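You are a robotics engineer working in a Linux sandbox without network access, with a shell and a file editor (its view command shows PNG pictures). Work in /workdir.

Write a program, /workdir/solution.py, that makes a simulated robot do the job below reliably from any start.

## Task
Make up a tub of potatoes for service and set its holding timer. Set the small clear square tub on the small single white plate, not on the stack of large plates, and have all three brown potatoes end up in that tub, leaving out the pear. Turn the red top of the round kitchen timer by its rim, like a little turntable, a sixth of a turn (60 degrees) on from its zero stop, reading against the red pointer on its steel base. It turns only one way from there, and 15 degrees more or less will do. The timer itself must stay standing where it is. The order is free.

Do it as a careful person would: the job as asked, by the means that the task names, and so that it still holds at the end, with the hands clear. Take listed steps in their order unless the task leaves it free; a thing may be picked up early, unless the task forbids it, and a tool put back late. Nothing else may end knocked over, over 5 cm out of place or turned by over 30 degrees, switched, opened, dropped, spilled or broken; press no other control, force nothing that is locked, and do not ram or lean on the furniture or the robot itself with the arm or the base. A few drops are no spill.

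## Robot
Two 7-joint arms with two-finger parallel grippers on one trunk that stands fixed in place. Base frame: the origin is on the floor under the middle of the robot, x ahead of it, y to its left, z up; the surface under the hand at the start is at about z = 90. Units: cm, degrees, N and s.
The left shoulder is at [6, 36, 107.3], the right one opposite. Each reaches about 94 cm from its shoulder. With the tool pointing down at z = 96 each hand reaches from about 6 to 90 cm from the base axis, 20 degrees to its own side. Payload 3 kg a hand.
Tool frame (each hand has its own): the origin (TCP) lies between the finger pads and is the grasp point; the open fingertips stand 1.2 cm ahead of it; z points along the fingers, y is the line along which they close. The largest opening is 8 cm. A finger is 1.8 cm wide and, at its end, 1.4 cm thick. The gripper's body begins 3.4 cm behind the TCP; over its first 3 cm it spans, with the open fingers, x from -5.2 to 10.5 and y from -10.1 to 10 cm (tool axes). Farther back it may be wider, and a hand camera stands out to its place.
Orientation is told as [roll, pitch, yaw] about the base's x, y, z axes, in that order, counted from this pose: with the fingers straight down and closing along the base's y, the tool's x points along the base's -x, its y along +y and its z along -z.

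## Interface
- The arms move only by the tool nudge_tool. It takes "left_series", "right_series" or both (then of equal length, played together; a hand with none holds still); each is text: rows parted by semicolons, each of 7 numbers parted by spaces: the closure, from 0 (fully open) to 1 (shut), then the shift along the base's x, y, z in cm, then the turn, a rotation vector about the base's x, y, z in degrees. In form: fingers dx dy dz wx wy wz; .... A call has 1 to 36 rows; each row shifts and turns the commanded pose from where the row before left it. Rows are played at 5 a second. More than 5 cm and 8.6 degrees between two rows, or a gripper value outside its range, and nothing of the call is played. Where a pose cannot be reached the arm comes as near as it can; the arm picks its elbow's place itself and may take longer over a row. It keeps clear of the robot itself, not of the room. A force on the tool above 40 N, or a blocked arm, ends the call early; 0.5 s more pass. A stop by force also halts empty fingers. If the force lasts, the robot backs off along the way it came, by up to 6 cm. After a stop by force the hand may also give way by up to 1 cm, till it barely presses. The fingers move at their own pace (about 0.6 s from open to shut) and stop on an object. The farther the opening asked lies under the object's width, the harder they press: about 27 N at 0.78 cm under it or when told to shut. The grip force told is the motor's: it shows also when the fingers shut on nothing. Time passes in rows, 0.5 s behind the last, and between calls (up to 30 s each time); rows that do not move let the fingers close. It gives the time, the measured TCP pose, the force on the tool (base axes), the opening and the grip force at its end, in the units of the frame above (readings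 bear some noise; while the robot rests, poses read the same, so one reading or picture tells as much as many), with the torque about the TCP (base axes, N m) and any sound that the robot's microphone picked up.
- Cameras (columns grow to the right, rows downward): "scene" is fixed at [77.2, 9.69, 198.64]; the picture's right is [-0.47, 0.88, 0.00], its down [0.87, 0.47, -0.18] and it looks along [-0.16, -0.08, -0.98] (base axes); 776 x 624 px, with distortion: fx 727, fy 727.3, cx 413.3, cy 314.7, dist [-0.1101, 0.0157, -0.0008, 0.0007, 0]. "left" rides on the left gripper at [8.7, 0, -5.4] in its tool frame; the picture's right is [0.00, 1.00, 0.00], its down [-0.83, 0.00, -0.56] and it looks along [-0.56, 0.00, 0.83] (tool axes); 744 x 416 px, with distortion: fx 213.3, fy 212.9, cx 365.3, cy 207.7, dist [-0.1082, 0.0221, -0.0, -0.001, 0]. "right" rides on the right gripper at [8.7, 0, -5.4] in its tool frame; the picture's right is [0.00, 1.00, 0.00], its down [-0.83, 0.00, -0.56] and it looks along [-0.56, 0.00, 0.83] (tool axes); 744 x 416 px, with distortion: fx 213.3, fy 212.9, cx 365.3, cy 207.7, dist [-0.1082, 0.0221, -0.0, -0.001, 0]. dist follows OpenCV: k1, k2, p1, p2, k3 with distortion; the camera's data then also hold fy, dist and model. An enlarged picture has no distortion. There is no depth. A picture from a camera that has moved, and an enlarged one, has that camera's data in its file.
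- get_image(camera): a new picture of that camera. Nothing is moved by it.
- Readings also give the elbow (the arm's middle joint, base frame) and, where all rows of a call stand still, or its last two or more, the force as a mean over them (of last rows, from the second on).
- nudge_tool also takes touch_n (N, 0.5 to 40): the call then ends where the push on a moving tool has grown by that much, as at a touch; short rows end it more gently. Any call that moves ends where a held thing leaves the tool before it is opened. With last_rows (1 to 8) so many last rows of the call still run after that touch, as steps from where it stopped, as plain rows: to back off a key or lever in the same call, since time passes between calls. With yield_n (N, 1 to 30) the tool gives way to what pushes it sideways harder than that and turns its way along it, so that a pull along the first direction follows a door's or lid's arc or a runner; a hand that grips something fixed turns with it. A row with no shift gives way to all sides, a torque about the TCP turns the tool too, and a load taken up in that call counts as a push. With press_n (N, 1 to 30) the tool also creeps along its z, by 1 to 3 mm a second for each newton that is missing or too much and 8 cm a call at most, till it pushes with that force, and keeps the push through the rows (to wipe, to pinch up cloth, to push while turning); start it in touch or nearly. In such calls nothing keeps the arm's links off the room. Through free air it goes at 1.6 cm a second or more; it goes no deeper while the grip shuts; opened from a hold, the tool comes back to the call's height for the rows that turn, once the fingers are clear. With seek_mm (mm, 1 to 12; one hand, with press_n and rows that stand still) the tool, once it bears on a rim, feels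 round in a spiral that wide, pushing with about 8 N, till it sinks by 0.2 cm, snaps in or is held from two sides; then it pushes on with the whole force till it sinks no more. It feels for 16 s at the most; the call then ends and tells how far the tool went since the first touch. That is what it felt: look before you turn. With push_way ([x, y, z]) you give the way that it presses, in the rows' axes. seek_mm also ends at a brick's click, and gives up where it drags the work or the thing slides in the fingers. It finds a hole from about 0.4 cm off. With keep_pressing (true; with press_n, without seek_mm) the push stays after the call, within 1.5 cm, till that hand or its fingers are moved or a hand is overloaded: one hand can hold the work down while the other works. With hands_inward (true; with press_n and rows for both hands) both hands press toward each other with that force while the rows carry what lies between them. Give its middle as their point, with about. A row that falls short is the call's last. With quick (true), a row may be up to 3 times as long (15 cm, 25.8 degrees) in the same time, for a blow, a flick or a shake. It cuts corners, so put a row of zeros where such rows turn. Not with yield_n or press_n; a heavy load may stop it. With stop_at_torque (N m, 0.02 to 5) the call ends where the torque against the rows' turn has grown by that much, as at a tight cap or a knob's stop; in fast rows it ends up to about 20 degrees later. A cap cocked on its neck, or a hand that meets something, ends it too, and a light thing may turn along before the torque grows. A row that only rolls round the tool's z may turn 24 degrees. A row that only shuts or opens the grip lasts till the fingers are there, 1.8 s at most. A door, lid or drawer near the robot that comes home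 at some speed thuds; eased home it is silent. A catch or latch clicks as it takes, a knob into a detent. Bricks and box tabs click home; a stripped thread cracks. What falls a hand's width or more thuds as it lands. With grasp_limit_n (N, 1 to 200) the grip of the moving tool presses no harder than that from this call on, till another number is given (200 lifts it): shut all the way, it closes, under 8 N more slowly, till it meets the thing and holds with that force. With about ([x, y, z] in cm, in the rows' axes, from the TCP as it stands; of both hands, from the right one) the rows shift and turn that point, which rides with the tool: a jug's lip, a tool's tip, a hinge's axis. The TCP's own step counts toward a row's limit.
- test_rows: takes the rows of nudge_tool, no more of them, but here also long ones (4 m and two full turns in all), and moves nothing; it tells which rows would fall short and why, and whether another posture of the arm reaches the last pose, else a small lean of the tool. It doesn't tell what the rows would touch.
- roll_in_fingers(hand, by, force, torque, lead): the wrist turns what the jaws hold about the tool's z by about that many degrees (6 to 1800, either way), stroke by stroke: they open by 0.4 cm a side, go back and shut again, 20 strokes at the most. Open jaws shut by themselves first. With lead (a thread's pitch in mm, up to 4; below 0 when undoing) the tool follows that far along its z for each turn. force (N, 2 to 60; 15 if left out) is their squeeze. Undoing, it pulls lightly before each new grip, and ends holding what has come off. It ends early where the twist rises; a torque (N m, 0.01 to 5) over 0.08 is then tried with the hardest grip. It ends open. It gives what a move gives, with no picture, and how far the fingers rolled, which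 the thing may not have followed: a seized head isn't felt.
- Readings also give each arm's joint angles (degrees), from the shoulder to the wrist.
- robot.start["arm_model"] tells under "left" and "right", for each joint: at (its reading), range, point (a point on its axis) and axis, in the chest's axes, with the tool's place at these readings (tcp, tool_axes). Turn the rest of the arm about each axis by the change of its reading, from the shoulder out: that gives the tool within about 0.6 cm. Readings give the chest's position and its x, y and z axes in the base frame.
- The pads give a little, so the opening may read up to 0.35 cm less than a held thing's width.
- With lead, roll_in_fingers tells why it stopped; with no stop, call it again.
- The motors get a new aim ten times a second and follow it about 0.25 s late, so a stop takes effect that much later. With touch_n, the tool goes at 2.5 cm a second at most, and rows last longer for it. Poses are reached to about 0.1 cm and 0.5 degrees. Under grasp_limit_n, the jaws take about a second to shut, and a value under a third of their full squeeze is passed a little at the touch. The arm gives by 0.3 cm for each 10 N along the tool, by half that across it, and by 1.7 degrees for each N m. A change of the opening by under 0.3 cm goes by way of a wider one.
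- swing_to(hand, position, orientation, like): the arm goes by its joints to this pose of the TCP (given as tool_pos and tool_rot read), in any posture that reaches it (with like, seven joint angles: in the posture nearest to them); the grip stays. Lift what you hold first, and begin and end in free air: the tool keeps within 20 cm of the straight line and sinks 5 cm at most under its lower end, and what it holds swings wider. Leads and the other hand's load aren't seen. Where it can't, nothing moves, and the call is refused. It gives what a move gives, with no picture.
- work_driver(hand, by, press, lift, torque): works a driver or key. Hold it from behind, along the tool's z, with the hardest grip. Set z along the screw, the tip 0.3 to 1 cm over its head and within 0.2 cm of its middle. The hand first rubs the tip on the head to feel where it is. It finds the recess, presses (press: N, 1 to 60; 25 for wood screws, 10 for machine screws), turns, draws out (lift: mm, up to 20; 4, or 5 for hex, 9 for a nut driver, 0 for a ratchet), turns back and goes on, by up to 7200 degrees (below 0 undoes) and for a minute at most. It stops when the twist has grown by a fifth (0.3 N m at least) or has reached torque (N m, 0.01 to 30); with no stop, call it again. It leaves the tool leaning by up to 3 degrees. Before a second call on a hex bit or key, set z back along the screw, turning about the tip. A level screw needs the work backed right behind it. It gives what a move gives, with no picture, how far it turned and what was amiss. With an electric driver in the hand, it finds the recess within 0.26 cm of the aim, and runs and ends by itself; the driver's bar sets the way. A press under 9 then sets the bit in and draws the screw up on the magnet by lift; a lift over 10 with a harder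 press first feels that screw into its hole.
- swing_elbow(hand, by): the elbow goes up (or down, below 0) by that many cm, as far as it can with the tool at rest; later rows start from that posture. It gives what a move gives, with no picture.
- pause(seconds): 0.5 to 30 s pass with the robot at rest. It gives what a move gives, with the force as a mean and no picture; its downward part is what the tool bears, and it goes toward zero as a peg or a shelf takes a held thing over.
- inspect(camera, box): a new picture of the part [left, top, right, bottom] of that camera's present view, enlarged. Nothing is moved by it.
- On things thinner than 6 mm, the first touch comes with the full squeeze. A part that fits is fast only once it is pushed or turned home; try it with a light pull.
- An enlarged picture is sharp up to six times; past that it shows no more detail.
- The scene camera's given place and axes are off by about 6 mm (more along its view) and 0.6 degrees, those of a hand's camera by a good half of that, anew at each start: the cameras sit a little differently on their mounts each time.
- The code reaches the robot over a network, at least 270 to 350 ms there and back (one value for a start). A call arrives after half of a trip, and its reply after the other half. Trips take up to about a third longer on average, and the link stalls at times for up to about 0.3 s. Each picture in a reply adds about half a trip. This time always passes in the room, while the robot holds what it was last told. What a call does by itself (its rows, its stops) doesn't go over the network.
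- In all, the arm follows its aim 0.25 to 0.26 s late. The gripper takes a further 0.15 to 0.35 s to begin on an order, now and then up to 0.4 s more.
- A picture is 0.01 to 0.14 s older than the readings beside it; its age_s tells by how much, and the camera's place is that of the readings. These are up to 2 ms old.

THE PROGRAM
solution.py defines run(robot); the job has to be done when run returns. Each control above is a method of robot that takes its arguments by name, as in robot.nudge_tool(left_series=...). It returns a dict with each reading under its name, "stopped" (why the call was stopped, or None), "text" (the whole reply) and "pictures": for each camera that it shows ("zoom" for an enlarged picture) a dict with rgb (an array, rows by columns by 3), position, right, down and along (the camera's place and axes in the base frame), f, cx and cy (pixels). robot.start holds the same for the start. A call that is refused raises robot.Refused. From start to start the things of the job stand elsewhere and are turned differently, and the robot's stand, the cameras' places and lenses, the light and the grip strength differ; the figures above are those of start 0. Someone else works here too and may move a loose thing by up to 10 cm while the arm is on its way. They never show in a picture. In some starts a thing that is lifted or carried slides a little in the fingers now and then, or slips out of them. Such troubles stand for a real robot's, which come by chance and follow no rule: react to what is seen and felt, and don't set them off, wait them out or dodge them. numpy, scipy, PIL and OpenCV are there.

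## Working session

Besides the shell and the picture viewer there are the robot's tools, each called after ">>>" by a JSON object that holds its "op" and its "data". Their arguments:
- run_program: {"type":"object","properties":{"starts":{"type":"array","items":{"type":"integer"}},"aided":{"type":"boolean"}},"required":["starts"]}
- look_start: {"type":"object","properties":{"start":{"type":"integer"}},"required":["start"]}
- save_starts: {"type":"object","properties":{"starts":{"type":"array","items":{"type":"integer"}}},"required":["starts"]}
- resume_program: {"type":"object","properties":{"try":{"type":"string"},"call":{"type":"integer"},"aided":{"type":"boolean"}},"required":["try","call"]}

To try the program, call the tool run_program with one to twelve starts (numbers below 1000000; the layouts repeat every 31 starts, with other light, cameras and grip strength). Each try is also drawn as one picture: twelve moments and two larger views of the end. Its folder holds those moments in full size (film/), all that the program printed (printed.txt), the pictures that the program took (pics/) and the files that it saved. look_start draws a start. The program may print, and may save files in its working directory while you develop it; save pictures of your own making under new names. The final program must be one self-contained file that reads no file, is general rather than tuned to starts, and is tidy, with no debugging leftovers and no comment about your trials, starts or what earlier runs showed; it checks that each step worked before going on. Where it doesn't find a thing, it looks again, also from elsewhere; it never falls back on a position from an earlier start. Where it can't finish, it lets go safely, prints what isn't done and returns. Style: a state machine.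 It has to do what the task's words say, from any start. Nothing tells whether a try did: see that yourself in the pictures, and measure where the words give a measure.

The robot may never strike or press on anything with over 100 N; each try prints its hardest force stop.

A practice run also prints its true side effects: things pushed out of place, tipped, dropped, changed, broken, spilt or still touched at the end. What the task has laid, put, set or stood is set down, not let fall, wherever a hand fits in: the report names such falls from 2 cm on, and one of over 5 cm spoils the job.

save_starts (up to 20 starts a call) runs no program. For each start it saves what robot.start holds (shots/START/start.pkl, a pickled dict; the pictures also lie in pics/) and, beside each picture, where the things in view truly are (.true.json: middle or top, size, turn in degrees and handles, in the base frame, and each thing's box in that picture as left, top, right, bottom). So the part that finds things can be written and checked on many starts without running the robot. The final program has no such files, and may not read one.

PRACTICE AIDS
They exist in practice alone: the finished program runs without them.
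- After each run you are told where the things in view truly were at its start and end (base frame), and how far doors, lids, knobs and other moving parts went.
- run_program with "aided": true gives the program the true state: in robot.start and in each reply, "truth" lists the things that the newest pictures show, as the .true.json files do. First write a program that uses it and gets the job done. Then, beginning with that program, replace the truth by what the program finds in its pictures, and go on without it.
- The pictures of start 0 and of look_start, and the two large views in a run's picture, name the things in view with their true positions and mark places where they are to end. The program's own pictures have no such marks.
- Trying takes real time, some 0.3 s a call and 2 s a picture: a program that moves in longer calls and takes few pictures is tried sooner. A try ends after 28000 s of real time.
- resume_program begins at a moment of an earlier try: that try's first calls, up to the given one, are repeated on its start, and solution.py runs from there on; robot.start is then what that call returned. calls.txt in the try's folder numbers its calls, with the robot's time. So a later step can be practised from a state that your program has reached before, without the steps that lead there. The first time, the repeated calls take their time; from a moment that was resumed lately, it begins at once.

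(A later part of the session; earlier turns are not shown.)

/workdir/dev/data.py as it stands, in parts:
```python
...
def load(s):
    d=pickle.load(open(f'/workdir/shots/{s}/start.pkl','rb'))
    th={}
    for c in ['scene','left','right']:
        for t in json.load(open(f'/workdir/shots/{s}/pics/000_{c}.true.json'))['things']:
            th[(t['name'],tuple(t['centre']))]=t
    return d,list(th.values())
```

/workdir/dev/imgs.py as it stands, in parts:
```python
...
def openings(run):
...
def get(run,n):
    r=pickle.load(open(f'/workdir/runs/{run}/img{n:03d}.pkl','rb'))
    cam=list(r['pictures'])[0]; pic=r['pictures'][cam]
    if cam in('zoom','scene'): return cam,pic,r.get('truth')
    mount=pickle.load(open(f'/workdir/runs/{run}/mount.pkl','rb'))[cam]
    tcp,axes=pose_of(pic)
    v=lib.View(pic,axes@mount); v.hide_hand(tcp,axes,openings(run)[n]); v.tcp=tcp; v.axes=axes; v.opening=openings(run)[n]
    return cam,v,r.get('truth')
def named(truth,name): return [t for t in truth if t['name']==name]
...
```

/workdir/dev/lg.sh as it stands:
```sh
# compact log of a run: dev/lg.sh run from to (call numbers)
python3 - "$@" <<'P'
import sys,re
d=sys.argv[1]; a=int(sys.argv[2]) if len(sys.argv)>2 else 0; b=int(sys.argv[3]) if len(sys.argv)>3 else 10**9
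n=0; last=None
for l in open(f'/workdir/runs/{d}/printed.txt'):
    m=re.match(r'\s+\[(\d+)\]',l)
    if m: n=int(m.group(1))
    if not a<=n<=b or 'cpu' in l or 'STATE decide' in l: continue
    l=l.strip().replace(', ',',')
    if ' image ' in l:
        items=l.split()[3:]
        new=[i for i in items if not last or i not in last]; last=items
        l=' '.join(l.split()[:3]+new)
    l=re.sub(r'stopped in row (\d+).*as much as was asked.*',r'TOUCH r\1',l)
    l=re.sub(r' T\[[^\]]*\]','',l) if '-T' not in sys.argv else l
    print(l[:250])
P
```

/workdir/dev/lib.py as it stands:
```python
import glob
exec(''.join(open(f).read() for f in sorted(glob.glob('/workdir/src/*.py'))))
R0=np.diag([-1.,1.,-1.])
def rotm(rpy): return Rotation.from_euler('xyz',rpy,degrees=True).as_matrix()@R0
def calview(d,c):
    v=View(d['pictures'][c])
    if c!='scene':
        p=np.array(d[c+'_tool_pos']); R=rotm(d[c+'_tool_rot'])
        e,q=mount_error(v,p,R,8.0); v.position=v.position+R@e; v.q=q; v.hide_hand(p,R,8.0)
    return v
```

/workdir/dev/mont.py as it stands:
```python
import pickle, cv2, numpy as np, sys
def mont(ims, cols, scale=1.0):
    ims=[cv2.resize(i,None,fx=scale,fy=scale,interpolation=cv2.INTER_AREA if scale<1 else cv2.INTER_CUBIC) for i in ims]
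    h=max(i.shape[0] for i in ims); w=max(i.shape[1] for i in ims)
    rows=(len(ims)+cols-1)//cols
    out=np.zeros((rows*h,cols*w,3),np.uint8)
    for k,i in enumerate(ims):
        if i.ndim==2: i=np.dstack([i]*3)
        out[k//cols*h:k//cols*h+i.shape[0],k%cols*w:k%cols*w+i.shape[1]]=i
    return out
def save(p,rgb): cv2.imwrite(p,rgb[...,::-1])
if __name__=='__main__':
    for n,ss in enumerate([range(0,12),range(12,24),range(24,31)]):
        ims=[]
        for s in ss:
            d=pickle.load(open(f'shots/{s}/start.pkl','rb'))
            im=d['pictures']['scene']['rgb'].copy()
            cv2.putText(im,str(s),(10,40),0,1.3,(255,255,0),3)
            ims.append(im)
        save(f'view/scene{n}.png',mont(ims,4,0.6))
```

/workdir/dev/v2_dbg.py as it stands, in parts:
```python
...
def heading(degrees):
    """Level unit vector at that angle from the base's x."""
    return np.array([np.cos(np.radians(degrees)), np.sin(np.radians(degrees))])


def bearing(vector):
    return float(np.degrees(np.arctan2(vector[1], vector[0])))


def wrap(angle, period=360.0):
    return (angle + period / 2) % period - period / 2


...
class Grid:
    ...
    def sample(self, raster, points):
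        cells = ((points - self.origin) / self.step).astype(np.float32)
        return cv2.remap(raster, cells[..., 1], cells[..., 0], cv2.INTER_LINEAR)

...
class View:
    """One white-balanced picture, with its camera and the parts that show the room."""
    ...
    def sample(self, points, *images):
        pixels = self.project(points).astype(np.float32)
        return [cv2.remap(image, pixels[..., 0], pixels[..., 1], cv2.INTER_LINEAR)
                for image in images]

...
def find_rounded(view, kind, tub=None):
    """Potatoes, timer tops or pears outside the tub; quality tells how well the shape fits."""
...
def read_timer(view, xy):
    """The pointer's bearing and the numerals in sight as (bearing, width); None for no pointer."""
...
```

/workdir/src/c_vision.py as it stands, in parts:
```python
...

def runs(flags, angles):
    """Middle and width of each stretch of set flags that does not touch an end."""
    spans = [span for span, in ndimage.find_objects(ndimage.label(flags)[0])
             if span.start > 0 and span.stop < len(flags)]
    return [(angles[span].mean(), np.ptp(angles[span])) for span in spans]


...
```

```bash
cd /workdir && bash dev/lg.sh 010_start3116 30 176 | cut -c1-170 | sed -e 's/ pear(.*//'
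```

```text
[30] t64.7 r [66.81,-11.27,97.99] [5.0,0.0,-0.4] F[0.5,-0.3,-0.3] w5.5 q12,23,10 {'touch_n': 4.0}
[31] t66.7 r [66.85,-11.27,97.97] [4.5,-0.1,-0.8] F[0.2,0.0,0.5] w0.32 q13,23,10 {'grasp_limit_n': 200}
STATE place_tub | loaded 0 heap 0 | plate(73.8,-26.3,0,q0.90) tub(66.9,-4.7,-1,q0.71) timer(71.9,6.1,111,q0.94) potato(68.1,24.7,171,q0.97) potato(76.6,15.9,162,q0.92) po
[32] t72.1 r [73.75,-32.92,101.4] [4.8,-0.2,-0.1] F[-1.0,0.1,-2.7] w0.59 q-2,25,4
[33] image right
[34] t74.3 r [73.83,-32.86,101.25] [5.0,-0.2,-0.1] F[-1.2,-1.0,-3.0] w0.59 q-2,26,4 {'touch_n': 3.0} TOUCH r3
[35] t76.3 r [73.85,-32.89,101.26] [5.0,-0.1,-0.1] F[0.4,1.1,0.1] w5.03 q-2,26,4
[36] t78.2 r [73.78,-33.26,106.24] [5.0,-0.1,-0.1] F[-0.2,-0.8,-0.1] w5.03 q-2,24,4
[37] t79.3 r [73.81,-33.27,107.99] [5.0,-0.1,-0.1] F[-0.3,-0.6,-0.3] w5.03 q-2,23,4
[38] t81.0 r [73.8,-33.25,108.02] [5.0,-0.1,-0.1] F[0.4,0.2,-0.1] w7.99 q-2,23,4
STATE check_tub | loaded 0 heap 0 | plate(73.8,-26.3,0,q0.90) tub(73.8,-26.3,-0,q1.00) timer(71.9,6.1,111,q0.94) potato(68.1,24.7,171,q0.97) potato(76.6,15.9,162,q0.92) p
[39] t82.7 r [77.54,-26.27,110.09] [-0.2,0.1,-0.2] F[-0.2,-0.3,-0.2] w7.99 q5,33,4
[40] image right
STATE survey | loaded 0 heap 0 | plate(73.8,-26.3,0,q0.90) tub(73.7,-27.5,-2,q0.68)
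[41] t86.6 r [57.09,-20.05,119.94] [0.2,0.2,0.2] F[0.1,0.0,-0.2] w7.99 q9,-5,8
[42] t89.1 l [57.05,21.87,120.01] [0.1,0.0,0.0] F[0.6,0.1,-0.6] w8.0 q8,-6,7
[43] image left
[44] image right
STATE grasp_potato | loaded 0 heap 0 | plate(73.8,-26.3,0,q0.90) tub(73.7,-27.5,-2,q0.68) timer(71.2,6.1,-137,q0.98) potato(68.1,24.7,171,q0.97) potato(76.6,15.9,162,q0.9
[45] t96.4 r [54.17,-40.06,117.99] [0.3,0.2,0.3] F[0.6,0.4,-0.4] w7.99 q0,-14,-5
[46] t101.1 l [81.55,26.51,102.28] [-0.1,0.0,7.2] F[0.8,0.1,-0.4] w8.0 q6,45,3
[47] image left
[48] t107.9 l [81.93,26.9,93.34] [-0.1,0.0,5.1] F[-0.7,0.1,0.1] w8.0 q5,49,3 {'touch_n': 4.0}
[49] t110.1 l [81.93,26.91,93.33] [-0.1,0.0,5.1] F[-0.1,0.5,0.1] w6.27 q5,49,3 {'grasp_limit_n': 200}
STATE relay_potato | loaded 0 heap 0 | plate(73.8,-26.3,0,q0.90) tub(73.7,-27.5,-2,q0.68) timer(71.2,6.1,-137,q0.98) potato(76.9,16.1,161,q0.96) potato(81.9,27.0,-175,q0.
[50] t117.2 l [66.01,-3.65,100.81] [0.1,0.1,14.8] F[0.0,0.1,-1.7] w6.2 q29,34,6
[51] t121.6 l [66.05,-3.73,93.32] [0.1,0.1,14.7] F[0.1,-0.1,-1.5] w6.2 q29,39,6 {'touch_n': 2.5} TOUCH r17
[52] t123.3 l [66.06,-3.73,93.36] [0.1,0.1,14.8] F[-0.1,0.2,0.2] w7.99 q29,39,6
[53] t125.2 l [66.04,-3.74,99.3] [0.1,0.1,14.7] F[-0.1,0.3,0.4] w7.99 q29,35,6
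STATE survey | loaded 0 heap 0 | plate(73.8,-26.3,0,q0.90) tub(73.7,-27.5,-2,q0.68)
[54] t126.8 l [66.06,-3.7,108.03] [0.0,0.1,14.7] F[0.2,0.0,-0.4] w7.99 q29,33,6
[55] t129.9 l [56.99,21.99,119.89] [-0.1,-0.3,0.6] F[-0.8,-0.4,-0.5] w7.99 q15,-6,0
[56] t132.4 r [57.03,-19.91,120.02] [0.1,0.2,0.2] F[-0.3,-0.1,0.1] w7.99 q9,-5,8
[57] image left
[58] image right
STATE grasp_potato | loaded 0 heap 0 | plate(73.8,-26.3,0,q0.90) tub(73.7,-27.5,-2,q0.68) timer(71.2,6.1,-141,q0.98) potato(68.0,24.7,170,q0.95) potato(65.0,-4.0,-172,q0.
[59] t138.3 l [53.99,39.97,117.93] [-0.2,-0.3,0.1] F[0.8,0.1,-0.7] w7.99 q6,-15,-10
[60] t141.6 r [65.16,-3.99,102.35] [0.2,0.4,8.6] F[-0.2,0.5,0.3] w7.99 q17,25,13
[61] image right
[62] t147.8 r [65.43,-3.62,93.34] [0.3,0.5,7.1] F[-0.2,0.4,-0.3] w7.99 q18,31,12 {'touch_n': 4.0}
[63] t149.9 r [65.42,-3.61,93.35] [0.1,0.4,7.1] F[0.0,-0.9,-0.4] w6.28 q18,31,12 {'grasp_limit_n': 200}
STATE load_potato | loaded 0 heap 0 | plate(73.8,-26.3,0,q0.90) tub(73.7,-27.5,-2,q0.68) timer(71.2,6.1,-141,q0.98) potato(65.3,-3.7,-173,q0.95) potato(68.0,24.7,170,q0.9
[64] t154.6 r [73.72,-27.51,107.36] [0.3,0.2,47.2] F[0.1,0.0,-1.6] w6.21 q-2,25,11
[65] image right
[66] t156.7 r [74.52,-28.28,105.96] [0.3,0.1,47.2] F[-0.6,-0.4,-1.7] w6.21 q-2,26,11
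[67] t161.5 r [75.4,-28.84,98.54] [0.2,0.2,47.3] F[-0.5,1.9,-2.0] w6.21 q-2,31,10 {'touch_n': 2.5} TOUCH r20
[68] t163.2 r [75.33,-28.87,98.59] [0.2,0.3,47.4] F[-0.4,1.1,0.8] w6.9 q-2,31,10
[69] t165.1 r [75.27,-28.9,107.98] [0.2,0.2,47.3] F[0.4,-0.3,0.0] w6.93 q-2,28,10
[70] t166.6 r [75.26,-28.89,107.99] [0.2,0.2,47.3] F[-0.4,-0.8,-0.1] w7.98 q-2,28,10
STATE check_tub | loaded 0 heap 0 | plate(73.8,-26.3,0,q0.90) tub(73.7,-27.5,-2,q0.68) timer(71.2,6.1,-141,q0.98) potato(65.3,-3.7,-173,q0.95) potato(68.0,24.7,170,q0.95)
[71] t169.1 r [77.32,-27.57,110.14] [0.0,-0.2,0.2] F[-0.8,0.6,-0.3] w7.98 q4,32,4
[72] image right
STATE survey | loaded 1 heap 52 | plate(73.8,-26.3,0,q0.90) tub(74.2,-27.9,3,q0.68)
[73] t173.2 r [56.95,-20.02,120.0] [0.0,-0.3,0.3] F[0.8,0.7,0.1] w7.98 q9,-5,8
[74] t175.7 l [57.04,21.89,119.99] [0.0,-0.3,0.1] F[-0.2,0.5,0.3] w7.99 q14,-6,2
[75] image left
[76] image right
STATE grasp_potato | loaded 1 heap 52 | plate(73.8,-26.3,0,q0.90) tub(74.2,-27.9,3,q0.68) timer(71.3,6.1,135,q0.98) potato(68.0,24.7,169,q0.96) potato(76.5,15.9,163,q0.94
[77] t182.5 r [54.0,-40.02,118.01] [0.1,-0.2,0.3] F[0.4,-0.2,0.4] w7.98 q0,-15,-4
[78] t185.8 l [76.97,16.98,102.32] [-8.0,-0.2,-17.3] F[0.2,-0.2,-0.3] w7.99 q11,38,3
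[79] image left
[80] t192.4 l [76.78,16.09,93.25] [-8.0,-0.2,-19.3] F[0.7,-0.8,-0.4] w7.99 q11,42,4 {'touch_n': 4.0}
[81] t194.7 l [76.77,16.07,93.31] [-8.1,-0.2,-19.3] F[0.3,0.1,-0.2] w6.34 q11,42,4 {'grasp_limit_n': 200}
STATE relay_potato | loaded 1 heap 52 | plate(73.8,-26.3,0,q0.90) tub(74.2,-27.9,3,q0.68) timer(71.7,6.3,99,q0.92) potato(76.8,16.2,161,q0.94) potato(68.0,24.7,169,q0.96)
[82] t200.8 l [66.02,-3.66,100.7] [-8.0,-0.5,15.0] F[0.1,0.5,-1.0] w6.34 q31,30,2
[83] t205.3 l [66.07,-3.63,93.32] [-8.0,-0.4,15.0] F[-0.5,0.0,-2.0] w6.34 q31,35,2 {'touch_n': 2.5} TOUCH r17
[84] t206.9 l [66.06,-3.63,93.32] [-8.0,-0.4,15.0] F[-0.1,0.2,-0.2] w7.92 q31,35,2
[85] t208.6 l [65.76,-2.76,99.23] [-8.0,-0.4,15.0] F[0.3,0.0,0.7] w7.92 q30,30,2
STATE survey | loaded 1 heap 52 | plate(73.8,-26.3,0,q0.90) tub(74.2,-27.9,3,q0.68)
[86] t210.2 l [65.71,-2.76,107.97] [-8.1,-0.5,15.0] F[0.2,1.0,0.1] w7.92 q30,26,2
[87] t213.3 l [56.9,21.95,120.01] [-0.2,0.0,0.2] F[0.2,-0.6,-0.2] w7.92 q19,-6,-4
[88] t215.8 r [57.01,-19.96,120.08] [-0.1,-0.2,0.3] F[0.3,0.1,0.5] w7.98 q9,-5,8
[89] image left
[90] image right
STATE grasp_potato | loaded 1 heap 52 | plate(73.8,-26.3,0,q0.90) tub(74.2,-27.9,3,q0.68) timer(71.2,6.1,84,q0.98) potato(68.0,24.7,169,q0.96) potato(65.9,-4.2,-171,q0.97
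[91] t221.3 l [53.95,40.09,117.97] [-0.2,0.0,0.2] F[0.6,-0.2,0.0] w7.92 q11,-15,-14
[92] t224.6 r [65.92,-4.23,102.41] [0.2,-0.1,9.2] F[-0.9,-0.3,0.4] w7.98 q17,26,13
[93] image right
[94] t230.8 r [65.72,-3.86,93.43] [0.2,0.0,13.2] F[-0.9,-0.4,0.2] w7.98 q17,31,13 {'touch_n': 4.0}
[95] t233.0 r [65.73,-3.89,93.36] [0.1,0.0,13.6] F[0.6,-0.2,-0.7] w6.51 q17,31,13 {'grasp_limit_n': 200}
STATE load_potato | loaded 1 heap 52 | plate(73.8,-26.3,0,q0.90) tub(74.2,-27.9,3,q0.68) timer(71.2,6.1,84,q0.98) potato(65.7,-3.9,-167,q0.93) potato(68.0,24.7,169,q0.96)
[96] t237.7 r [74.19,-27.92,107.38] [-0.1,-0.3,51.8] F[-0.2,0.6,-1.7] w6.44 q-3,25,12
[97] image right
[98] t240.0 r [74.97,-28.51,105.98] [-0.2,-0.3,51.8] F[0.5,-0.5,-2.1] w6.31 q-3,27,12
[99] t244.0 r [75.76,-29.2,100.31] [-0.1,-0.2,51.8] F[-0.4,-0.2,-1.1] w6.31 q-3,31,11 {'touch_n': 2.5} TOUCH r16
[100] t245.7 r [75.77,-29.18,100.33] [-0.1,-0.3,51.8] F[1.0,0.3,-0.8] w7.02 q-3,31,11
[101] t247.4 r [75.8,-29.17,108.02] [-0.1,-0.3,51.8] F[0.1,0.3,-0.1] w7.02 q-3,28,11
[102] t249.1 r [75.8,-29.17,108.01] [-0.1,-0.2,51.8] F[-0.4,0.6,1.0] w8.0 q-3,28,11
STATE check_tub | loaded 1 heap 52 | plate(73.8,-26.3,0,q0.90) tub(74.2,-27.9,3,q0.68) timer(71.2,6.1,84,q0.98) potato(65.7,-3.9,-167,q0.93) potato(68.0,24.7,169,q0.96) p
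[103] t251.7 r [77.8,-27.8,110.09] [0.0,-0.1,0.0] F[0.5,0.1,0.0] w8.0 q4,33,4
[104] image right
STATE survey | loaded 2 heap 103 | plate(73.8,-26.3,0,q0.90) tub(74.0,-27.9,2,q0.70)
[105] t255.8 r [56.91,-20.01,119.86] [0.0,-0.1,0.1] F[0.6,0.6,-0.8] w8.0 q9,-5,8
[106] t258.3 l [56.95,21.91,119.97] [0.0,0.1,0.2] F[-0.6,1.1,0.2] w7.92 q18,-6,-2
[107] image left
[108] image right
STATE grasp_potato | loaded 2 heap 103 | plate(73.8,-26.3,0,q0.90) tub(74.0,-27.9,2,q0.70) timer(71.2,6.1,84,q0.98) potato(68.0,24.7,170,q0.95)
[109] t264.6 r [53.94,-39.98,117.92] [0.1,0.0,0.2] F[0.0,-0.4,-0.5] w8.0 q0,-15,-4
[110] t267.5 l [69.22,23.27,102.09] [8.2,10.0,-9.5] F[-0.8,-0.9,-0.8] w7.92 q16,26,-3
[111] image left
[112] t275.0 l [68.0,24.97,93.39] [8.2,10.0,-9.5] F[-0.4,-0.5,0.7] w7.92 q15,28,-3 {'touch_n': 4.0}
[113] t277.2 l [67.99,24.97,93.4] [8.2,10.0,-9.1] F[0.3,-0.5,-0.3] w6.11 q15,28,-3 {'grasp_limit_n': 200}
STATE relay_potato | loaded 2 heap 103 | plate(73.8,-26.3,0,q0.90) tub(74.0,-27.9,2,q0.70) timer(71.2,6.1,84,q0.98) potato(68.0,25.0,170,q0.98)
[114] t284.0 l [66.04,-4.99,100.88] [7.9,10.2,-59.7] F[-0.2,-0.7,0.0] w6.11 q32,42,9
[115] t288.4 l [66.11,-4.99,93.43] [8.0,10.1,-59.7] F[0.1,0.0,-0.4] w6.11 q31,45,9 {'touch_n': 2.5} TOUCH r17
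[116] t289.9 l [66.11,-5.0,93.43] [8.0,10.1,-59.7] F[-0.4,1.1,0.2] w8.0 q31,45,9
[117] t291.6 l [65.83,-6.36,99.23] [7.9,10.0,-59.7] F[0.4,-0.7,0.4] w8.0 q32,44,9
STATE survey | loaded 2 heap 103 | plate(73.8,-26.3,0,q0.90) tub(74.0,-27.9,2,q0.70)
[118] t293.3 l [65.83,-6.26,108.02] [7.9,10.0,-59.7] F[-0.9,1.2,0.8] w8.0 q34,44,9
[119] t296.5 l [56.99,22.07,119.99] [-0.1,-0.1,0.0] F[0.7,0.2,-0.3] w8.0 q16,-6,-0
[120] t299.0 r [56.94,-19.95,119.99] [-0.1,0.0,0.1] F[0.0,0.1,0.3] w8.0 q9,-5,8
[121] image left
[122] image right
STATE grasp_potato | loaded 2 heap 103 | plate(73.8,-26.3,0,q0.90) tub(74.0,-27.9,2,q0.70) timer(71.2,6.1,83,q0.98) potato(65.8,-5.3,116,q0.92)
[123] t303.8 l [53.96,40.05,117.98] [-0.1,-0.1,-0.2] F[0.3,0.1,-0.5] w8.0 q7,-15,-11
[124] t307.3 r [65.76,-5.18,102.43] [-0.1,0.2,-64.3] F[-0.4,1.0,-0.1] w8.0 q19,24,10
[125] image right
[126] t313.5 r [65.86,-4.82,93.24] [-0.1,-0.1,-57.4] F[0.5,-0.3,0.8] w8.0 q19,31,10 {'touch_n': 4.0}
[127] t315.7 r [65.86,-4.81,93.27] [-0.1,-0.1,-56.9] F[0.4,0.4,0.3] w6.21 q19,31,10 {'grasp_limit_n': 200}
STATE load_potato | loaded 2 heap 103 | plate(73.8,-26.3,0,q0.90) tub(74.0,-27.9,2,q0.70) timer(71.4,6.5,-159,q0.97) potato(65.9,-4.9,123,q0.97)
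[128] t322.1 r [73.95,-27.87,107.38] [0.1,-0.1,50.9] F[0.0,0.6,-1.4] w6.21 q-7,25,17
[129] image right
[130] t324.4 r [73.93,-27.84,105.88] [0.1,0.0,51.3] F[-0.1,-0.4,-2.9] w6.21 q-7,26,17
[131] t327.6 r [74.02,-27.74,101.72] [0.1,0.0,51.3] F[0.7,0.5,-1.6] w6.21 q-6,28,16 {'touch_n': 2.5} TOUCH r12
[132] t332.1 r [73.96,-27.96,105.98] [-0.1,0.0,-47.0] F[0.8,0.6,-1.7] w6.21 q5,25,2
[133] t335.1 r [74.01,-27.93,102.49] [-0.1,0.0,-46.9] F[-0.4,-0.3,0.3] w6.21 q5,26,2 {'touch_n': 2.5} TOUCH r10
[134] t339.5 r [74.44,-28.2,105.99] [-0.1,-0.1,50.4] F[-1.5,0.2,-1.3] w6.18 q-6,26,15
[135] t342.5 r [74.73,-28.43,102.4] [-0.1,-0.1,50.9] F[0.6,0.0,-0.7] w6.18 q-6,28,15 {'touch_n': 2.5} TOUCH r10
[136] t344.1 r [73.93,-27.98,105.94] [-0.1,-0.1,50.9] F[-0.2,-0.2,-1.8] w6.18 q-5,25,15
[137] t347.3 r [74.01,-27.9,101.84] [-0.1,-0.1,50.9] F[-0.1,-0.2,-1.7] w6.16 q-5,27,15 {'touch_n': 2.5} TOUCH r12
[138] t348.8 r [74.01,-27.9,101.88] [-0.1,-0.1,50.9] F[-0.4,0.4,0.2] w6.86 q-5,27,15
[139] t350.5 r [73.96,-27.93,108.03] [-0.1,-0.1,50.9] F[-0.4,1.3,-0.2] w6.86 q-5,25,15
[140] t352.0 r [73.96,-27.94,108.01] [-0.1,-0.1,50.9] F[-0.6,0.7,-0.3] w7.98 q-5,25,15
STATE check_tub | loaded 2 heap 103 | plate(73.8,-26.3,0,q0.90) tub(74.0,-27.9,2,q0.70) timer(71.4,6.5,-159,q0.97) potato(65.9,-4.9,123,q0.97)
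[141] t354.6 r [77.67,-27.98,110.12] [0.4,0.2,0.0] F[-0.5,-1.0,0.3] w7.98 q2,33,7
[142] image right
STATE survey | loaded 3 heap 123 | plate(73.8,-26.3,0,q0.90) tub(74.2,-27.9,4,q0.68)
[143] t358.8 r [56.92,-20.07,119.9] [0.3,0.2,0.1] F[-1.0,-0.7,-0.4] w7.98 q5,-5,11
[144] t361.2 l [56.93,21.97,120.03] [0.1,-0.1,-0.2] F[-0.8,-0.1,0.5] w8.0 q15,-6,1
[145] image left
[146] image right
STATE read_scale | loaded 3 heap 123 | plate(73.8,-26.3,0,q0.90) tub(74.2,-27.9,4,q0.68) timer(71.2,6.1,86,q0.98)
[147] t366.5 r [53.95,-40.05,117.95] [0.4,0.3,0.1] F[0.3,0.9,-0.2] w7.98 q-3,-14,-2
[148] t370.4 l [70.42,3.24,103.47] [0.0,0.0,75.2] F[0.8,0.0,-0.9] w8.0 q26,34,1
[149] image left
[151] t373.6 l [70.35,3.18,107.89] [-0.1,0.1,75.2] F[0.2,0.6,-0.2] w8.0 q26,33,1
[152] t377.1 l [68.67,5.33,103.44] [-0.2,0.0,17.4] F[-0.6,0.0,0.5] w8.0 q19,29,9
[153] image left
[155] t380.2 l [68.7,5.34,108.06] [-0.3,-0.1,17.4] F[0.2,-0.3,0.6] w8.0 q19,27,9
[156] t383.7 l [69.24,8.29,103.43] [-0.1,0.0,-40.8] F[-0.2,0.2,-0.2] w8.0 q11,28,16
[157] image left
[159] t386.9 l [69.31,8.26,108.05] [-0.1,-0.1,-40.8] F[0.5,-0.4,0.2] w8.0 q11,27,16
[160] t390.4 l [71.92,9.31,103.58] [-0.2,0.0,-98.7] F[-0.7,0.3,1.1] w8.0 q5,33,23
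[161] image left
[163] t393.7 l [71.97,9.26,108.01] [-0.2,-0.1,-98.7] F[-0.7,0.2,-0.7] w8.0 q6,32,23
[164] t397.1 l [74.33,7.5,103.57] [-0.1,-0.1,-156.7] F[-0.2,-0.2,0.9] w8.0 q4,42,30
[165] image left
The timer reads -51.2 degrees.
STATE turn_timer | loaded 3 heap 123 | plate(73.8,-26.3,0,q0.90) tub(74.2,-27.9,4,q0.68) timer(71.7,6.6,-179,q0.93)
[167] t400.4 l [74.26,7.45,108.0] [-0.1,-0.1,-156.7] F[-0.3,-0.3,0.5] w8.0 q5,41,30
[168] t404.3 l [71.57,6.51,103.32] [-0.1,-0.2,-80.1] F[0.1,0.1,-0.6] w8.0 q10,34,19
[169] image left
[170] t410.2 l [71.61,6.34,95.3] [-0.1,-0.2,-80.1] F[0.8,-0.3,-0.4] w8.0 q10,38,18 {'touch_n': 4.0}
[171] t412.7 l [71.62,6.35,95.32] [-0.1,-0.2,-80.1] F[-1.4,0.2,-0.7] w6.09 q10,38,18 {'grasp_limit_n': 20}
[172] t418.4 l [71.58,6.27,95.32] [0.0,-0.1,-144.7] F[0.3,-1.1,5.4] w6.09 q3,41,29 {'press_n': 6}
[173] t420.4 l [71.58,6.27,95.32] [0.0,-0.1,-144.8] F[0.3,-0.4,0.0] w7.99 q3,41,29
[174] t422.5 l [71.54,6.31,102.96] [0.0,-0.1,-144.8] F[-0.5,1.3,0.1] w7.99 q3,37,30
STATE read_scale | loaded 3 heap 123 | plate(73.8,-26.3,0,q0.90) tub(74.2,-27.9,4,q0.68) timer(71.7,6.4,92,q0.95)
[175] t424.0 l [71.56,6.28,107.67] [0.0,-0.1,-144.8] F[-0.2,-0.6,0.5] w7.99 q4,36,31
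[176] t426.4 l [74.43,7.18,103.16] [0.0,-0.2,-164.1] F[-1.1,-0.4,-0.3] w7.99 q3,43,32
```

```bash
cd /workdir && cat dev/t10.py | head -50; python3 - <<'E'
import sys; sys.path.insert(0,'dev')
import pickle
from mont import *
def raw(run,n):
    r=pickle.load(open(f'runs/{run}/img{n:03d}.pkl','rb')); return list(r['pictures'].values())[0]['rgb']
ims=[raw('010_start3116',n) for n in (162,166,178,190)]
print([i.shape for i in ims])
save('view/a.png',mont([cv2.resize(i,(600,int(600*i.shape[0]/i.shape[1]))) for i in ims],4,0.75))
E
```

```text
import sys; sys.path.insert(0,'/workdir/dev')
from imgs import *; import cv2
from lib import *
from mont import mont,save
def zooms(runs=None):
    for run in runs or sorted(os.listdir('/workdir/runs')):
        if not os.path.exists(f'/workdir/runs/{run}/mount.pkl'): continue
        ops=openings(run); seen=set()
        for f in sorted(glob.glob(f'/workdir/runs/{run}/img*.pkl')):
            n=int(f[-7:-4])
            if n in ops or n-1 not in ops: continue
            cam,pic,t=get(run,n)
            if cam!='zoom': continue
            c,v,t=get(run,n-1)
            if not t: continue
            dial=named(t,'dial')[0]; tm=named(t,'kitchen timer')
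            key=(round(bearing(v.axes[:2,0])/10),round(dial['now']/3))
            if key in seen: continue
            seen.add(key)
            mount=pickle.load(open(f'/workdir/runs/{run}/mount.pkl','rb'))[c]
            timer=max(find_rounded(v,'timer'),key=lambda k:k.quality)
            yield run,n,View(pic,v.axes@mount),timer.xy,dial['now'],tm[0]['yaw']-90 if tm else np.nan
if __name__=='__main__':
    ims=[]
    for run,n,z,xy,now,ptr in zooms(sys.argv[1:]):
        facing=bearing(z.position[:2]-xy); off=wrap(ptr-facing)
        seen=read_timer(z,xy); rd=seen and scale_reading(*seen,now)
        print(run,n,'off %.0f'%off,'true',now,'read',rd and round(rd,1),'ptr err',seen and round(wrap(seen[0]-ptr),1))
        if abs(off)<58:
            ang=np.arange(-58,58,0.25); ring=xy+TIMER_RADIUS*heading(facing+ang).T
            pts=np.dstack([*np.broadcast_arrays(*ring.T,COUNTER_Z+np.arange(6,2,-0.02)[:,None])])
            s=z.sample(pts,z.rgb)[0]; s=np.clip(s*200/np.percentile(s[60:],90),0,255).astype(np.uint8)
            cv2.putText(s,f'{run[4:]} {n}',(5,20),0,0.6,(255,255,0),1); ims.append(s)
    save('/workdir/view/a.png',mont(ims,4,0.8))
[(417, 744, 3), (417, 744, 3), (417, 744, 3), (417, 744, 3)]
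```

View /workdir/view/a.png

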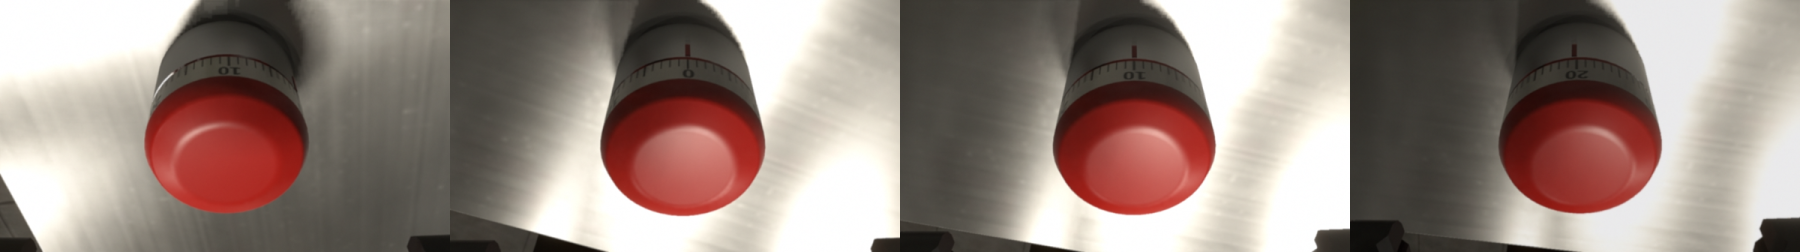

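```bash
cd /workdir
cat > dev/t12.py <<'E'
import sys; sys.path.insert(0,'/workdir/dev')
from imgs import *; import cv2
from lib import *
from mont import mont,save
def zooms(runs=None):
    for run in runs or sorted(os.listdir('/workdir/runs')):
        if not os.path.exists(f'/workdir/runs/{run}/mount.pkl'): continue
        ops=openings(run); seen=set()
        for f in sorted(glob.glob(f'/workdir/runs/{run}/img*.pkl')):
            n=int(f[-7:-4])
            if n in ops or n-1 not in ops: continue
            cam,pic,t=get(run,n)
            if cam!='zoom': continue
            c,v,t=get(run,n-1)
            now=ptr=np.nan
            if t:
                dial=named(t,'dial')[0]; tm=named(t,'kitchen timer'); now=dial['now']; ptr=tm[0]['yaw']-90 if tm else np.nan
                key=(round(bearing(v.axes[:2,0])/10),round(dial['now']/3))
                if key in seen: continue
                seen.add(key)
            mount=pickle.load(open(f'/workdir/runs/{run}/mount.pkl','rb'))[c]
            timer=max(find_rounded(v,'timer'),key=lambda k:k.quality)
            yield run,n,pic,v.axes@mount,timer.xy,now,ptr
if __name__=='__main__':
    old=pickle.load(open('/workdir/zooms.pkl','rb')) if os.path.exists('/workdir/zooms.pkl') else []
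    done={z[0] for z in old}
    runs=[r for r in sorted(os.listdir('/workdir/runs')) if r not in done]
    old+=list(zooms(runs)) if runs else []
    pickle.dump(old,open('/workdir/zooms.pkl','wb')); print(len(old))
E
python3 dev/t12.py; python3 - <<'E'
import sys; sys.path.insert(0,'/workdir/dev')
from lib import *; import pickle
from mont import *
Z=pickle.load(open('zooms.pkl','rb')); ims=[]
for run,n,pic,sh,xy,now,ptr in Z:
    z=View(pic,sh); seen=read_timer(z,xy)
    if not seen: continue
    facing=bearing(z.position[:2]-xy)
    ang=np.arange(-58,58,0.25); ring=xy+TIMER_RADIUS*heading(facing+ang).T
    pts=np.dstack([*np.broadcast_arrays(*ring.T,COUNTER_Z+np.arange(5.6,2.4,-0.025)[:,None])])
    s=z.sample(pts,z.rgb)[0]; s=np.clip(s*200/np.percentile(s[40:],90),0,255).astype(np.uint8)
    cv2.putText(s,f'{run[9:]} {n}',(5,14),0,0.5,(255,255,0),1); ims.append(s)
print(len(ims)); save('view/a.png',mont(ims,4,0.85))
E
```

```text
68
33
```

View /workdir/view/a.png

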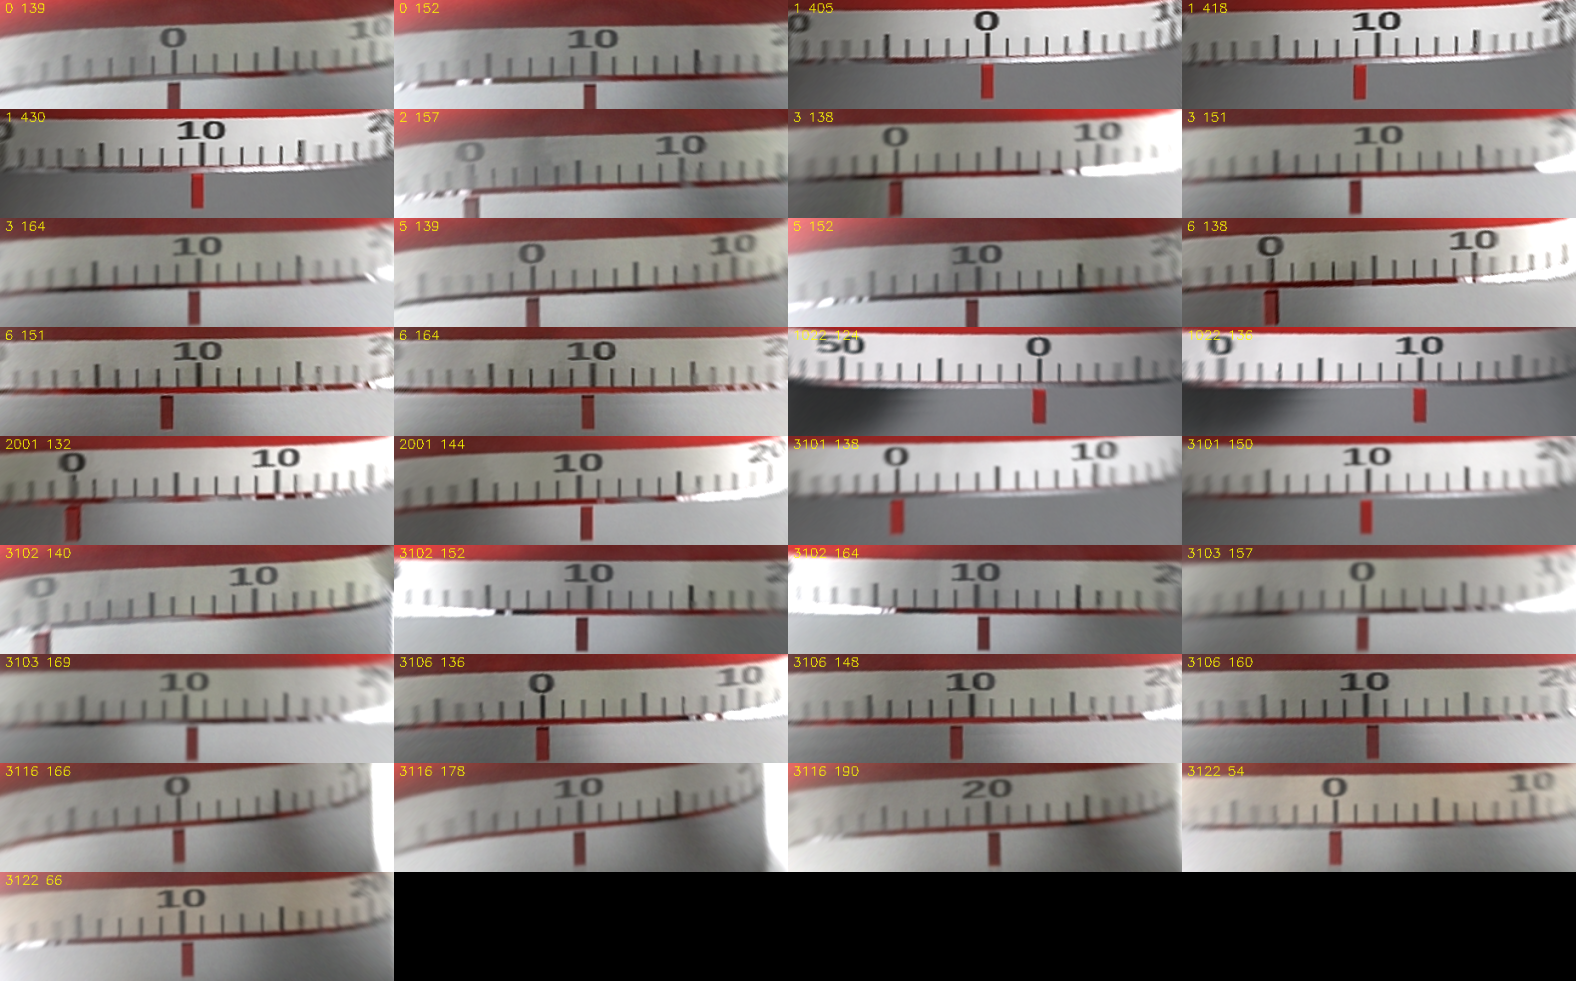

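```bash
cd /workdir && python3 -c "import cv2; print(cv2.__version__)"; python3 - <<'E'
import re
s=open('src/c_vision.py').read()
i=s.index('def runs(flags, angles):')
s=s[:i]+'''DIAL_ANGLES = np.arange(-58, 58, 0.25)  # the timer's side unrolled: columns, from the camera's side
DIAL_HEIGHTS = np.arange(6.0, 1.6, -0.025)  # and rows


def scale_patch(minutes):
    """A numeral of the timer's scale and the ticks under it, as ink on the unrolled side."""
    ink = np.zeros((60, 121), np.uint8)
    text = str(minutes)
    for k, digit in enumerate(text):
        glyph = np.zeros((200, 200), np.uint8)
        cv2.putText(glyph, digit, (20, 170), cv2.FONT_HERSHEY_SIMPLEX, 6, 255, 22)
        left, top, width, height = cv2.boundingRect(glyph)
        columns = 16 if digit == "1" else 28
        start = 60 + 16 * (2 * k + 1 - len(text)) - columns // 2 - 3 * (digit == "1")
        ink[4:28, start:start + columns] = cv2.resize(
            glyph[top:top + height, left:left + width], (columns, 24), interpolation=cv2.INTER_AREA)
    for tick in range(-2, 3):
        ink[42 if tick else 32:, 58 + 24 * tick:63 + 24 * tick] = 150 if tick else 255
    return cv2.GaussianBlur(ink.astype(np.float32), (0, 0), 1.5)


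SCALE = {6 * minutes: scale_patch(minutes) for minutes in range(0, 60, 10)}


def read_timer(view, xy):
    """The pointer's bearing and the degrees that the scale shows at it; None for what is not seen."""
    facing = bearing(view.position[:2] - xy)
    ring = xy + TIMER_RADIUS * heading(facing + DIAL_ANGLES).T
    side = np.dstack([*np.broadcast_arrays(*ring.T, COUNTER_Z + DIAL_HEIGHTS[:, None])])
    rgb = view.sample(side, view.rgb)[0] + 4

    redness = cv2.blur(np.log(rgb[..., 0] / rgb[..., 1]), (9, 1))
    bar = redness[:, 18:-18] - np.maximum(redness[:, :-36], redness[:, 36:])
    bar = ndimage.minimum_filter1d(cv2.blur(bar, (1, 7)), 15, axis=0)[DIAL_HEIGHTS < 3.9]
    if bar.max() < 0.1:
        return None, None
    pointer = DIAL_ANGLES[18:-18][bar.max(axis=0).argmax()]

    tone = np.log(rgb[DIAL_HEIGHTS > 3.1, :, 1])
    ink = cv2.morphologyEx(tone, cv2.MORPH_BLACKHAT, np.ones((1, 35), np.uint8))
    places = DIAL_ANGLES[60:-60]
    matches = []
    for degrees, patch in SCALE.items():
        match = cv2.matchTemplate(ink, patch, cv2.TM_CCOEFF_NORMED).max(axis=0)
        match *= np.abs(places - pointer) < 35
        matches.append((match.max(), degrees + pointer - places[match.argmax()]))
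    match, reading = max(matches)
    DBG[:]=[bar.max(), sorted(matches)[::-1][:2], pointer]
    return facing + pointer, reading if match > 0.5 else None
DBG=[]
'''
open('src/c_vision.py','w').write(s)
E
cat > dev/t13.py <<'E'
import sys; sys.path.insert(0,'/workdir/dev')
import lib
from lib import *; import pickle
from mont import *
Z=pickle.load(open('/workdir/zooms.pkl','rb'))
for run,n,pic,sh,xy,now,ptr in Z:
    z=View(pic,sh); lib.DBG[:]=[]; p,r=read_timer(z,xy)
    facing=bearing(z.position[:2]-xy)
    if p is not None or abs(wrap(ptr-facing))<55:
        print(run,n,'true',now,'off %.0f'%wrap(ptr-facing),'read',r and round(r,1),lib.DBG and ('bar %.2f ptr %.0f'%(lib.DBG[0],lib.DBG[2]),np.round(lib.DBG[1],2).tolist()))
save('/workdir/view/a.png',mont([p.astype(np.uint8) for p in SCALE.values()],6,2))
E
cat dev/lib.py; python3 dev/t13.py
```

```text
4.12.0
import glob
exec(''.join(open(f).read() for f in sorted(glob.glob('/workdir/src/*.py'))))
R0=np.diag([-1.,1.,-1.])
def rotm(rpy): return Rotation.from_euler('xyz',rpy,degrees=True).as_matrix()@R0
def calview(d,c):
    v=View(d['pictures'][c])
    if c!='scene':
        p=np.array(d[c+'_tool_pos']); R=rotm(d[c+'_tool_rot'])
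        e,q=mount_error(v,p,R,8.0); v.position=v.position+R@e; v.q=q; v.hide_hand(p,R,8.0)
    return v
006_start0 139 true 0.0 off -5 read 0.0 ('bar 0.45 ptr -7', [[0.9, 0.0], [0.54, 119.75]])
006_start0 152 true 59.1 off 1 read 59.0 ('bar 0.54 ptr -0', [[0.87, 59.0], [0.8, 239.0]])
007_start1 405 true 0.0 off 1 read 0.2 ('bar 1.16 ptr 1', [[0.87, 0.25], [0.53, 120.0]])
007_start1 418 true 55.0 off -4 read 55.2 ('bar 1.20 ptr -6', [[0.78, 55.25], [0.72, 235.25]])
007_start1 430 true 58.9 off 1 read 59.0 ('bar 1.19 ptr 0', [[0.79, 59.0], [0.72, 239.25]])
007_start2 157 true 0.0 off -32 read 0.0 ('bar 0.15 ptr -35', [[0.77, 0.0], [0.51, 239.5]])
007_start3 138 true 0.0 off -24 read -0.2 ('bar 0.76 ptr -26', [[0.92, -0.25], [0.56, 239.5]])
007_start3 151 true 53.2 off -5 read 53.2 ('bar 0.73 ptr -7', [[0.87, 53.25], [0.81, 233.25]])
007_start3 164 true 59.0 off 1 read 59.0 ('bar 0.58 ptr -1', [[0.87, 59.0], [0.81, 239.0]])
007_start5 139 true 0.0 off -14 read 0.2 ('bar 0.38 ptr -17', [[0.9, 0.25], [0.57, 120.25]])
007_start5 152 true 58.4 off -2 read 58.5 ('bar 0.46 ptr -4', [[0.85, 58.5], [0.8, 238.5]])
007_start6 138 true 0.0 off -30 read 0.5 ('bar 0.80 ptr -31', [[0.87, 0.5], [0.52, 120.5]])
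007_start6 151 true 50.7 off -8 read 50.5 ('bar 0.81 ptr -9', [[0.79, 50.5], [0.73, 110.5]])
007_start6 164 true 58.8 off -0 read 59.0 ('bar 0.68 ptr -1', [[0.8, 59.0], [0.73, 119.0]])
009_start1022 124 true 0.0 off 17 read -0.2 ('bar 1.08 ptr 16', [[0.88, -0.25], [0.55, 119.5]])
009_start1022 136 true 60.1 off 13 read 60.0 ('bar 1.12 ptr 12', [[0.8, 60.0], [0.75, 240.0]])
009_start2001 132 true 0.0 off -36 read 0.2 ('bar 0.88 ptr -36', [[0.87, 0.25], [0.51, 240.0]])
009_start2001 144 true 62.4 off 0 read 62.5 ('bar 0.76 ptr -1', [[0.83, 62.5], [0.77, 242.75]])
010_start3101 138 true nan off nan read 0.0 ('bar 1.06 ptr -26', [[0.91, 0.0], [0.57, 239.75]])
010_start3101 150 true nan off nan read 59.8 ('bar 1.16 ptr -4', [[0.84, 59.75], [0.78, 239.75]])
010_start3102 140 true nan off nan read -32.2 ('bar 0.22 ptr -46', [[0.55, -32.25], [0.43, 27.75]])
010_start3102 152 true nan off nan read 58.0 ('bar 0.59 ptr -3', [[0.85, 58.0], [0.79, 238.0]])
010_start3102 164 true nan off nan read 62.2 ('bar 0.64 ptr -0', [[0.86, 62.25], [0.78, 242.25]])
010_start3103 157 true nan off nan read 0.0 ('bar 0.63 ptr -5', [[0.93, 0.0], [0.58, 239.75]])
010_start3103 169 true nan off nan read 62.0 ('bar 0.59 ptr -2', [[0.89, 62.0], [0.82, 242.0]])
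010_start3106 136 true nan off nan read 0.0 ('bar 0.86 ptr -14', [[0.9, 0.0], [0.56, 119.75]])
010_start3106 148 true nan off nan read 55.5 ('bar 0.72 ptr -9', [[0.82, 55.5], [0.77, 235.5]])
010_start3106 160 true nan off nan read 62.0 ('bar 0.65 ptr -2', [[0.84, 62.0], [0.76, 242.0]])
010_start3116 166 true nan off nan read 0.2 ('bar 0.54 ptr -6', [[0.89, 0.25], [0.58, 240.0]])
010_start3116 178 true nan off nan read 60.0 ('bar 0.44 ptr -4', [[0.81, 60.0], [0.77, 240.25]])
010_start3116 190 true nan off nan read 122.0 ('bar 0.48 ptr 2', [[0.85, 122.0], [0.75, 181.75]])
010_start3122 54 true nan off nan read 0.0 ('bar 0.62 ptr -13', [[0.92, 0.0], [0.57, 239.75]])
010_start3122 66 true nan off nan read 61.8 ('bar 0.63 ptr -3', [[0.85, 61.75], [0.8, 241.75]])
```

```bash
cd /workdir && cat > /tmp/t.py <<'E'
import sys; sys.path.insert(0,'/workdir/dev')
import lib
from lib import *; import pickle
Z=[z for z in pickle.load(open('/workdir/zooms.pkl','rb'))]
V=[(View(z[2],z[3]),z[4]) for z in Z]
V=[(v,xy,read_timer(v,xy)[1]) for v,xy in V]; V=[x for x in V if x[2] is not None and x[2]>-10]
def mk(font,th,cols,pitch,blur):
  def scale_patch(minutes):
    ink = np.zeros((60, 121), np.uint8)
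    text = str(minutes)
    for k, digit in enumerate(text):
        glyph = np.zeros((200, 200), np.uint8)
        cv2.putText(glyph, digit, (20, 170), font, 6, 255, th)
        left, top, width, height = cv2.boundingRect(glyph)
        start = 60 + pitch * (2 * k + 1 - len(text)) - cols // 2
        ink[4:28, start:start + cols] = cv2.resize(glyph[top:top + height, left:left + width], (cols, 24), interpolation=cv2.INTER_AREA)
    for tick in range(-2, 3):
        ink[42 if tick else 32:, 58 + 24 * tick:63 + 24 * tick] = 150 if tick else 255
    return cv2.GaussianBlur(ink.astype(np.float32), (0, 0), blur)
  return {6*m:scale_patch(m) for m in range(0,60,10)}
for font in (cv2.FONT_HERSHEY_DUPLEX,cv2.FONT_HERSHEY_COMPLEX,cv2.FONT_HERSHEY_TRIPLEX):
  for th,cols,pitch,blur in ((16,28,16,1.5),(22,28,16,1.5),(22,26,15,1.5),(22,28,16,2.2)):
    lib.SCALE=mk(font,th,cols,pitch,blur); sc=[];mg=[];bad=0
    for v,xy,r0 in V:
        p,r=read_timer(v,xy); a,b=lib.DBG[1]; sc.append(a[0]); mg.append(a[0]-b[0]); bad+= r is None or abs(r-r0)>2
    print(font,th,cols,pitch,blur,'score %.2f min %.2f margin %.3f min %.3f bad %d'%(np.mean(sc),min(sc),np.median(mg),min(mg),bad))
E
python3 /tmp/t.py
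```

```text
2 16 28 16 1.5 score 0.82 min 0.71 margin 0.031 min 0.002 bad 18
2 22 28 16 1.5 score 0.84 min 0.75 margin 0.022 min 0.000 bad 18
2 22 26 15 1.5 score 0.84 min 0.77 margin 0.026 min 0.000 bad 18
2 22 28 16 2.2 score 0.83 min 0.74 margin 0.023 min 0.001 bad 18
3 16 28 16 1.5 score 0.85 min 0.78 margin 0.051 min 0.012 bad 0
3 22 28 16 1.5 score 0.87 min 0.80 margin 0.053 min 0.014 bad 0
3 22 26 15 1.5 score 0.89 min 0.77 margin 0.075 min 0.022 bad 0
3 22 28 16 2.2 score 0.86 min 0.78 margin 0.045 min 0.012 bad 0
4 16 28 16 1.5 score 0.87 min 0.79 margin 0.041 min 0.004 bad 0
4 22 28 16 1.5 score 0.87 min 0.80 margin 0.047 min 0.010 bad 0
4 22 26 15 1.5 score 0.88 min 0.77 margin 0.061 min 0.019 bad 0
4 22 28 16 2.2 score 0.86 min 0.78 margin 0.039 min 0.010 bad 0
```

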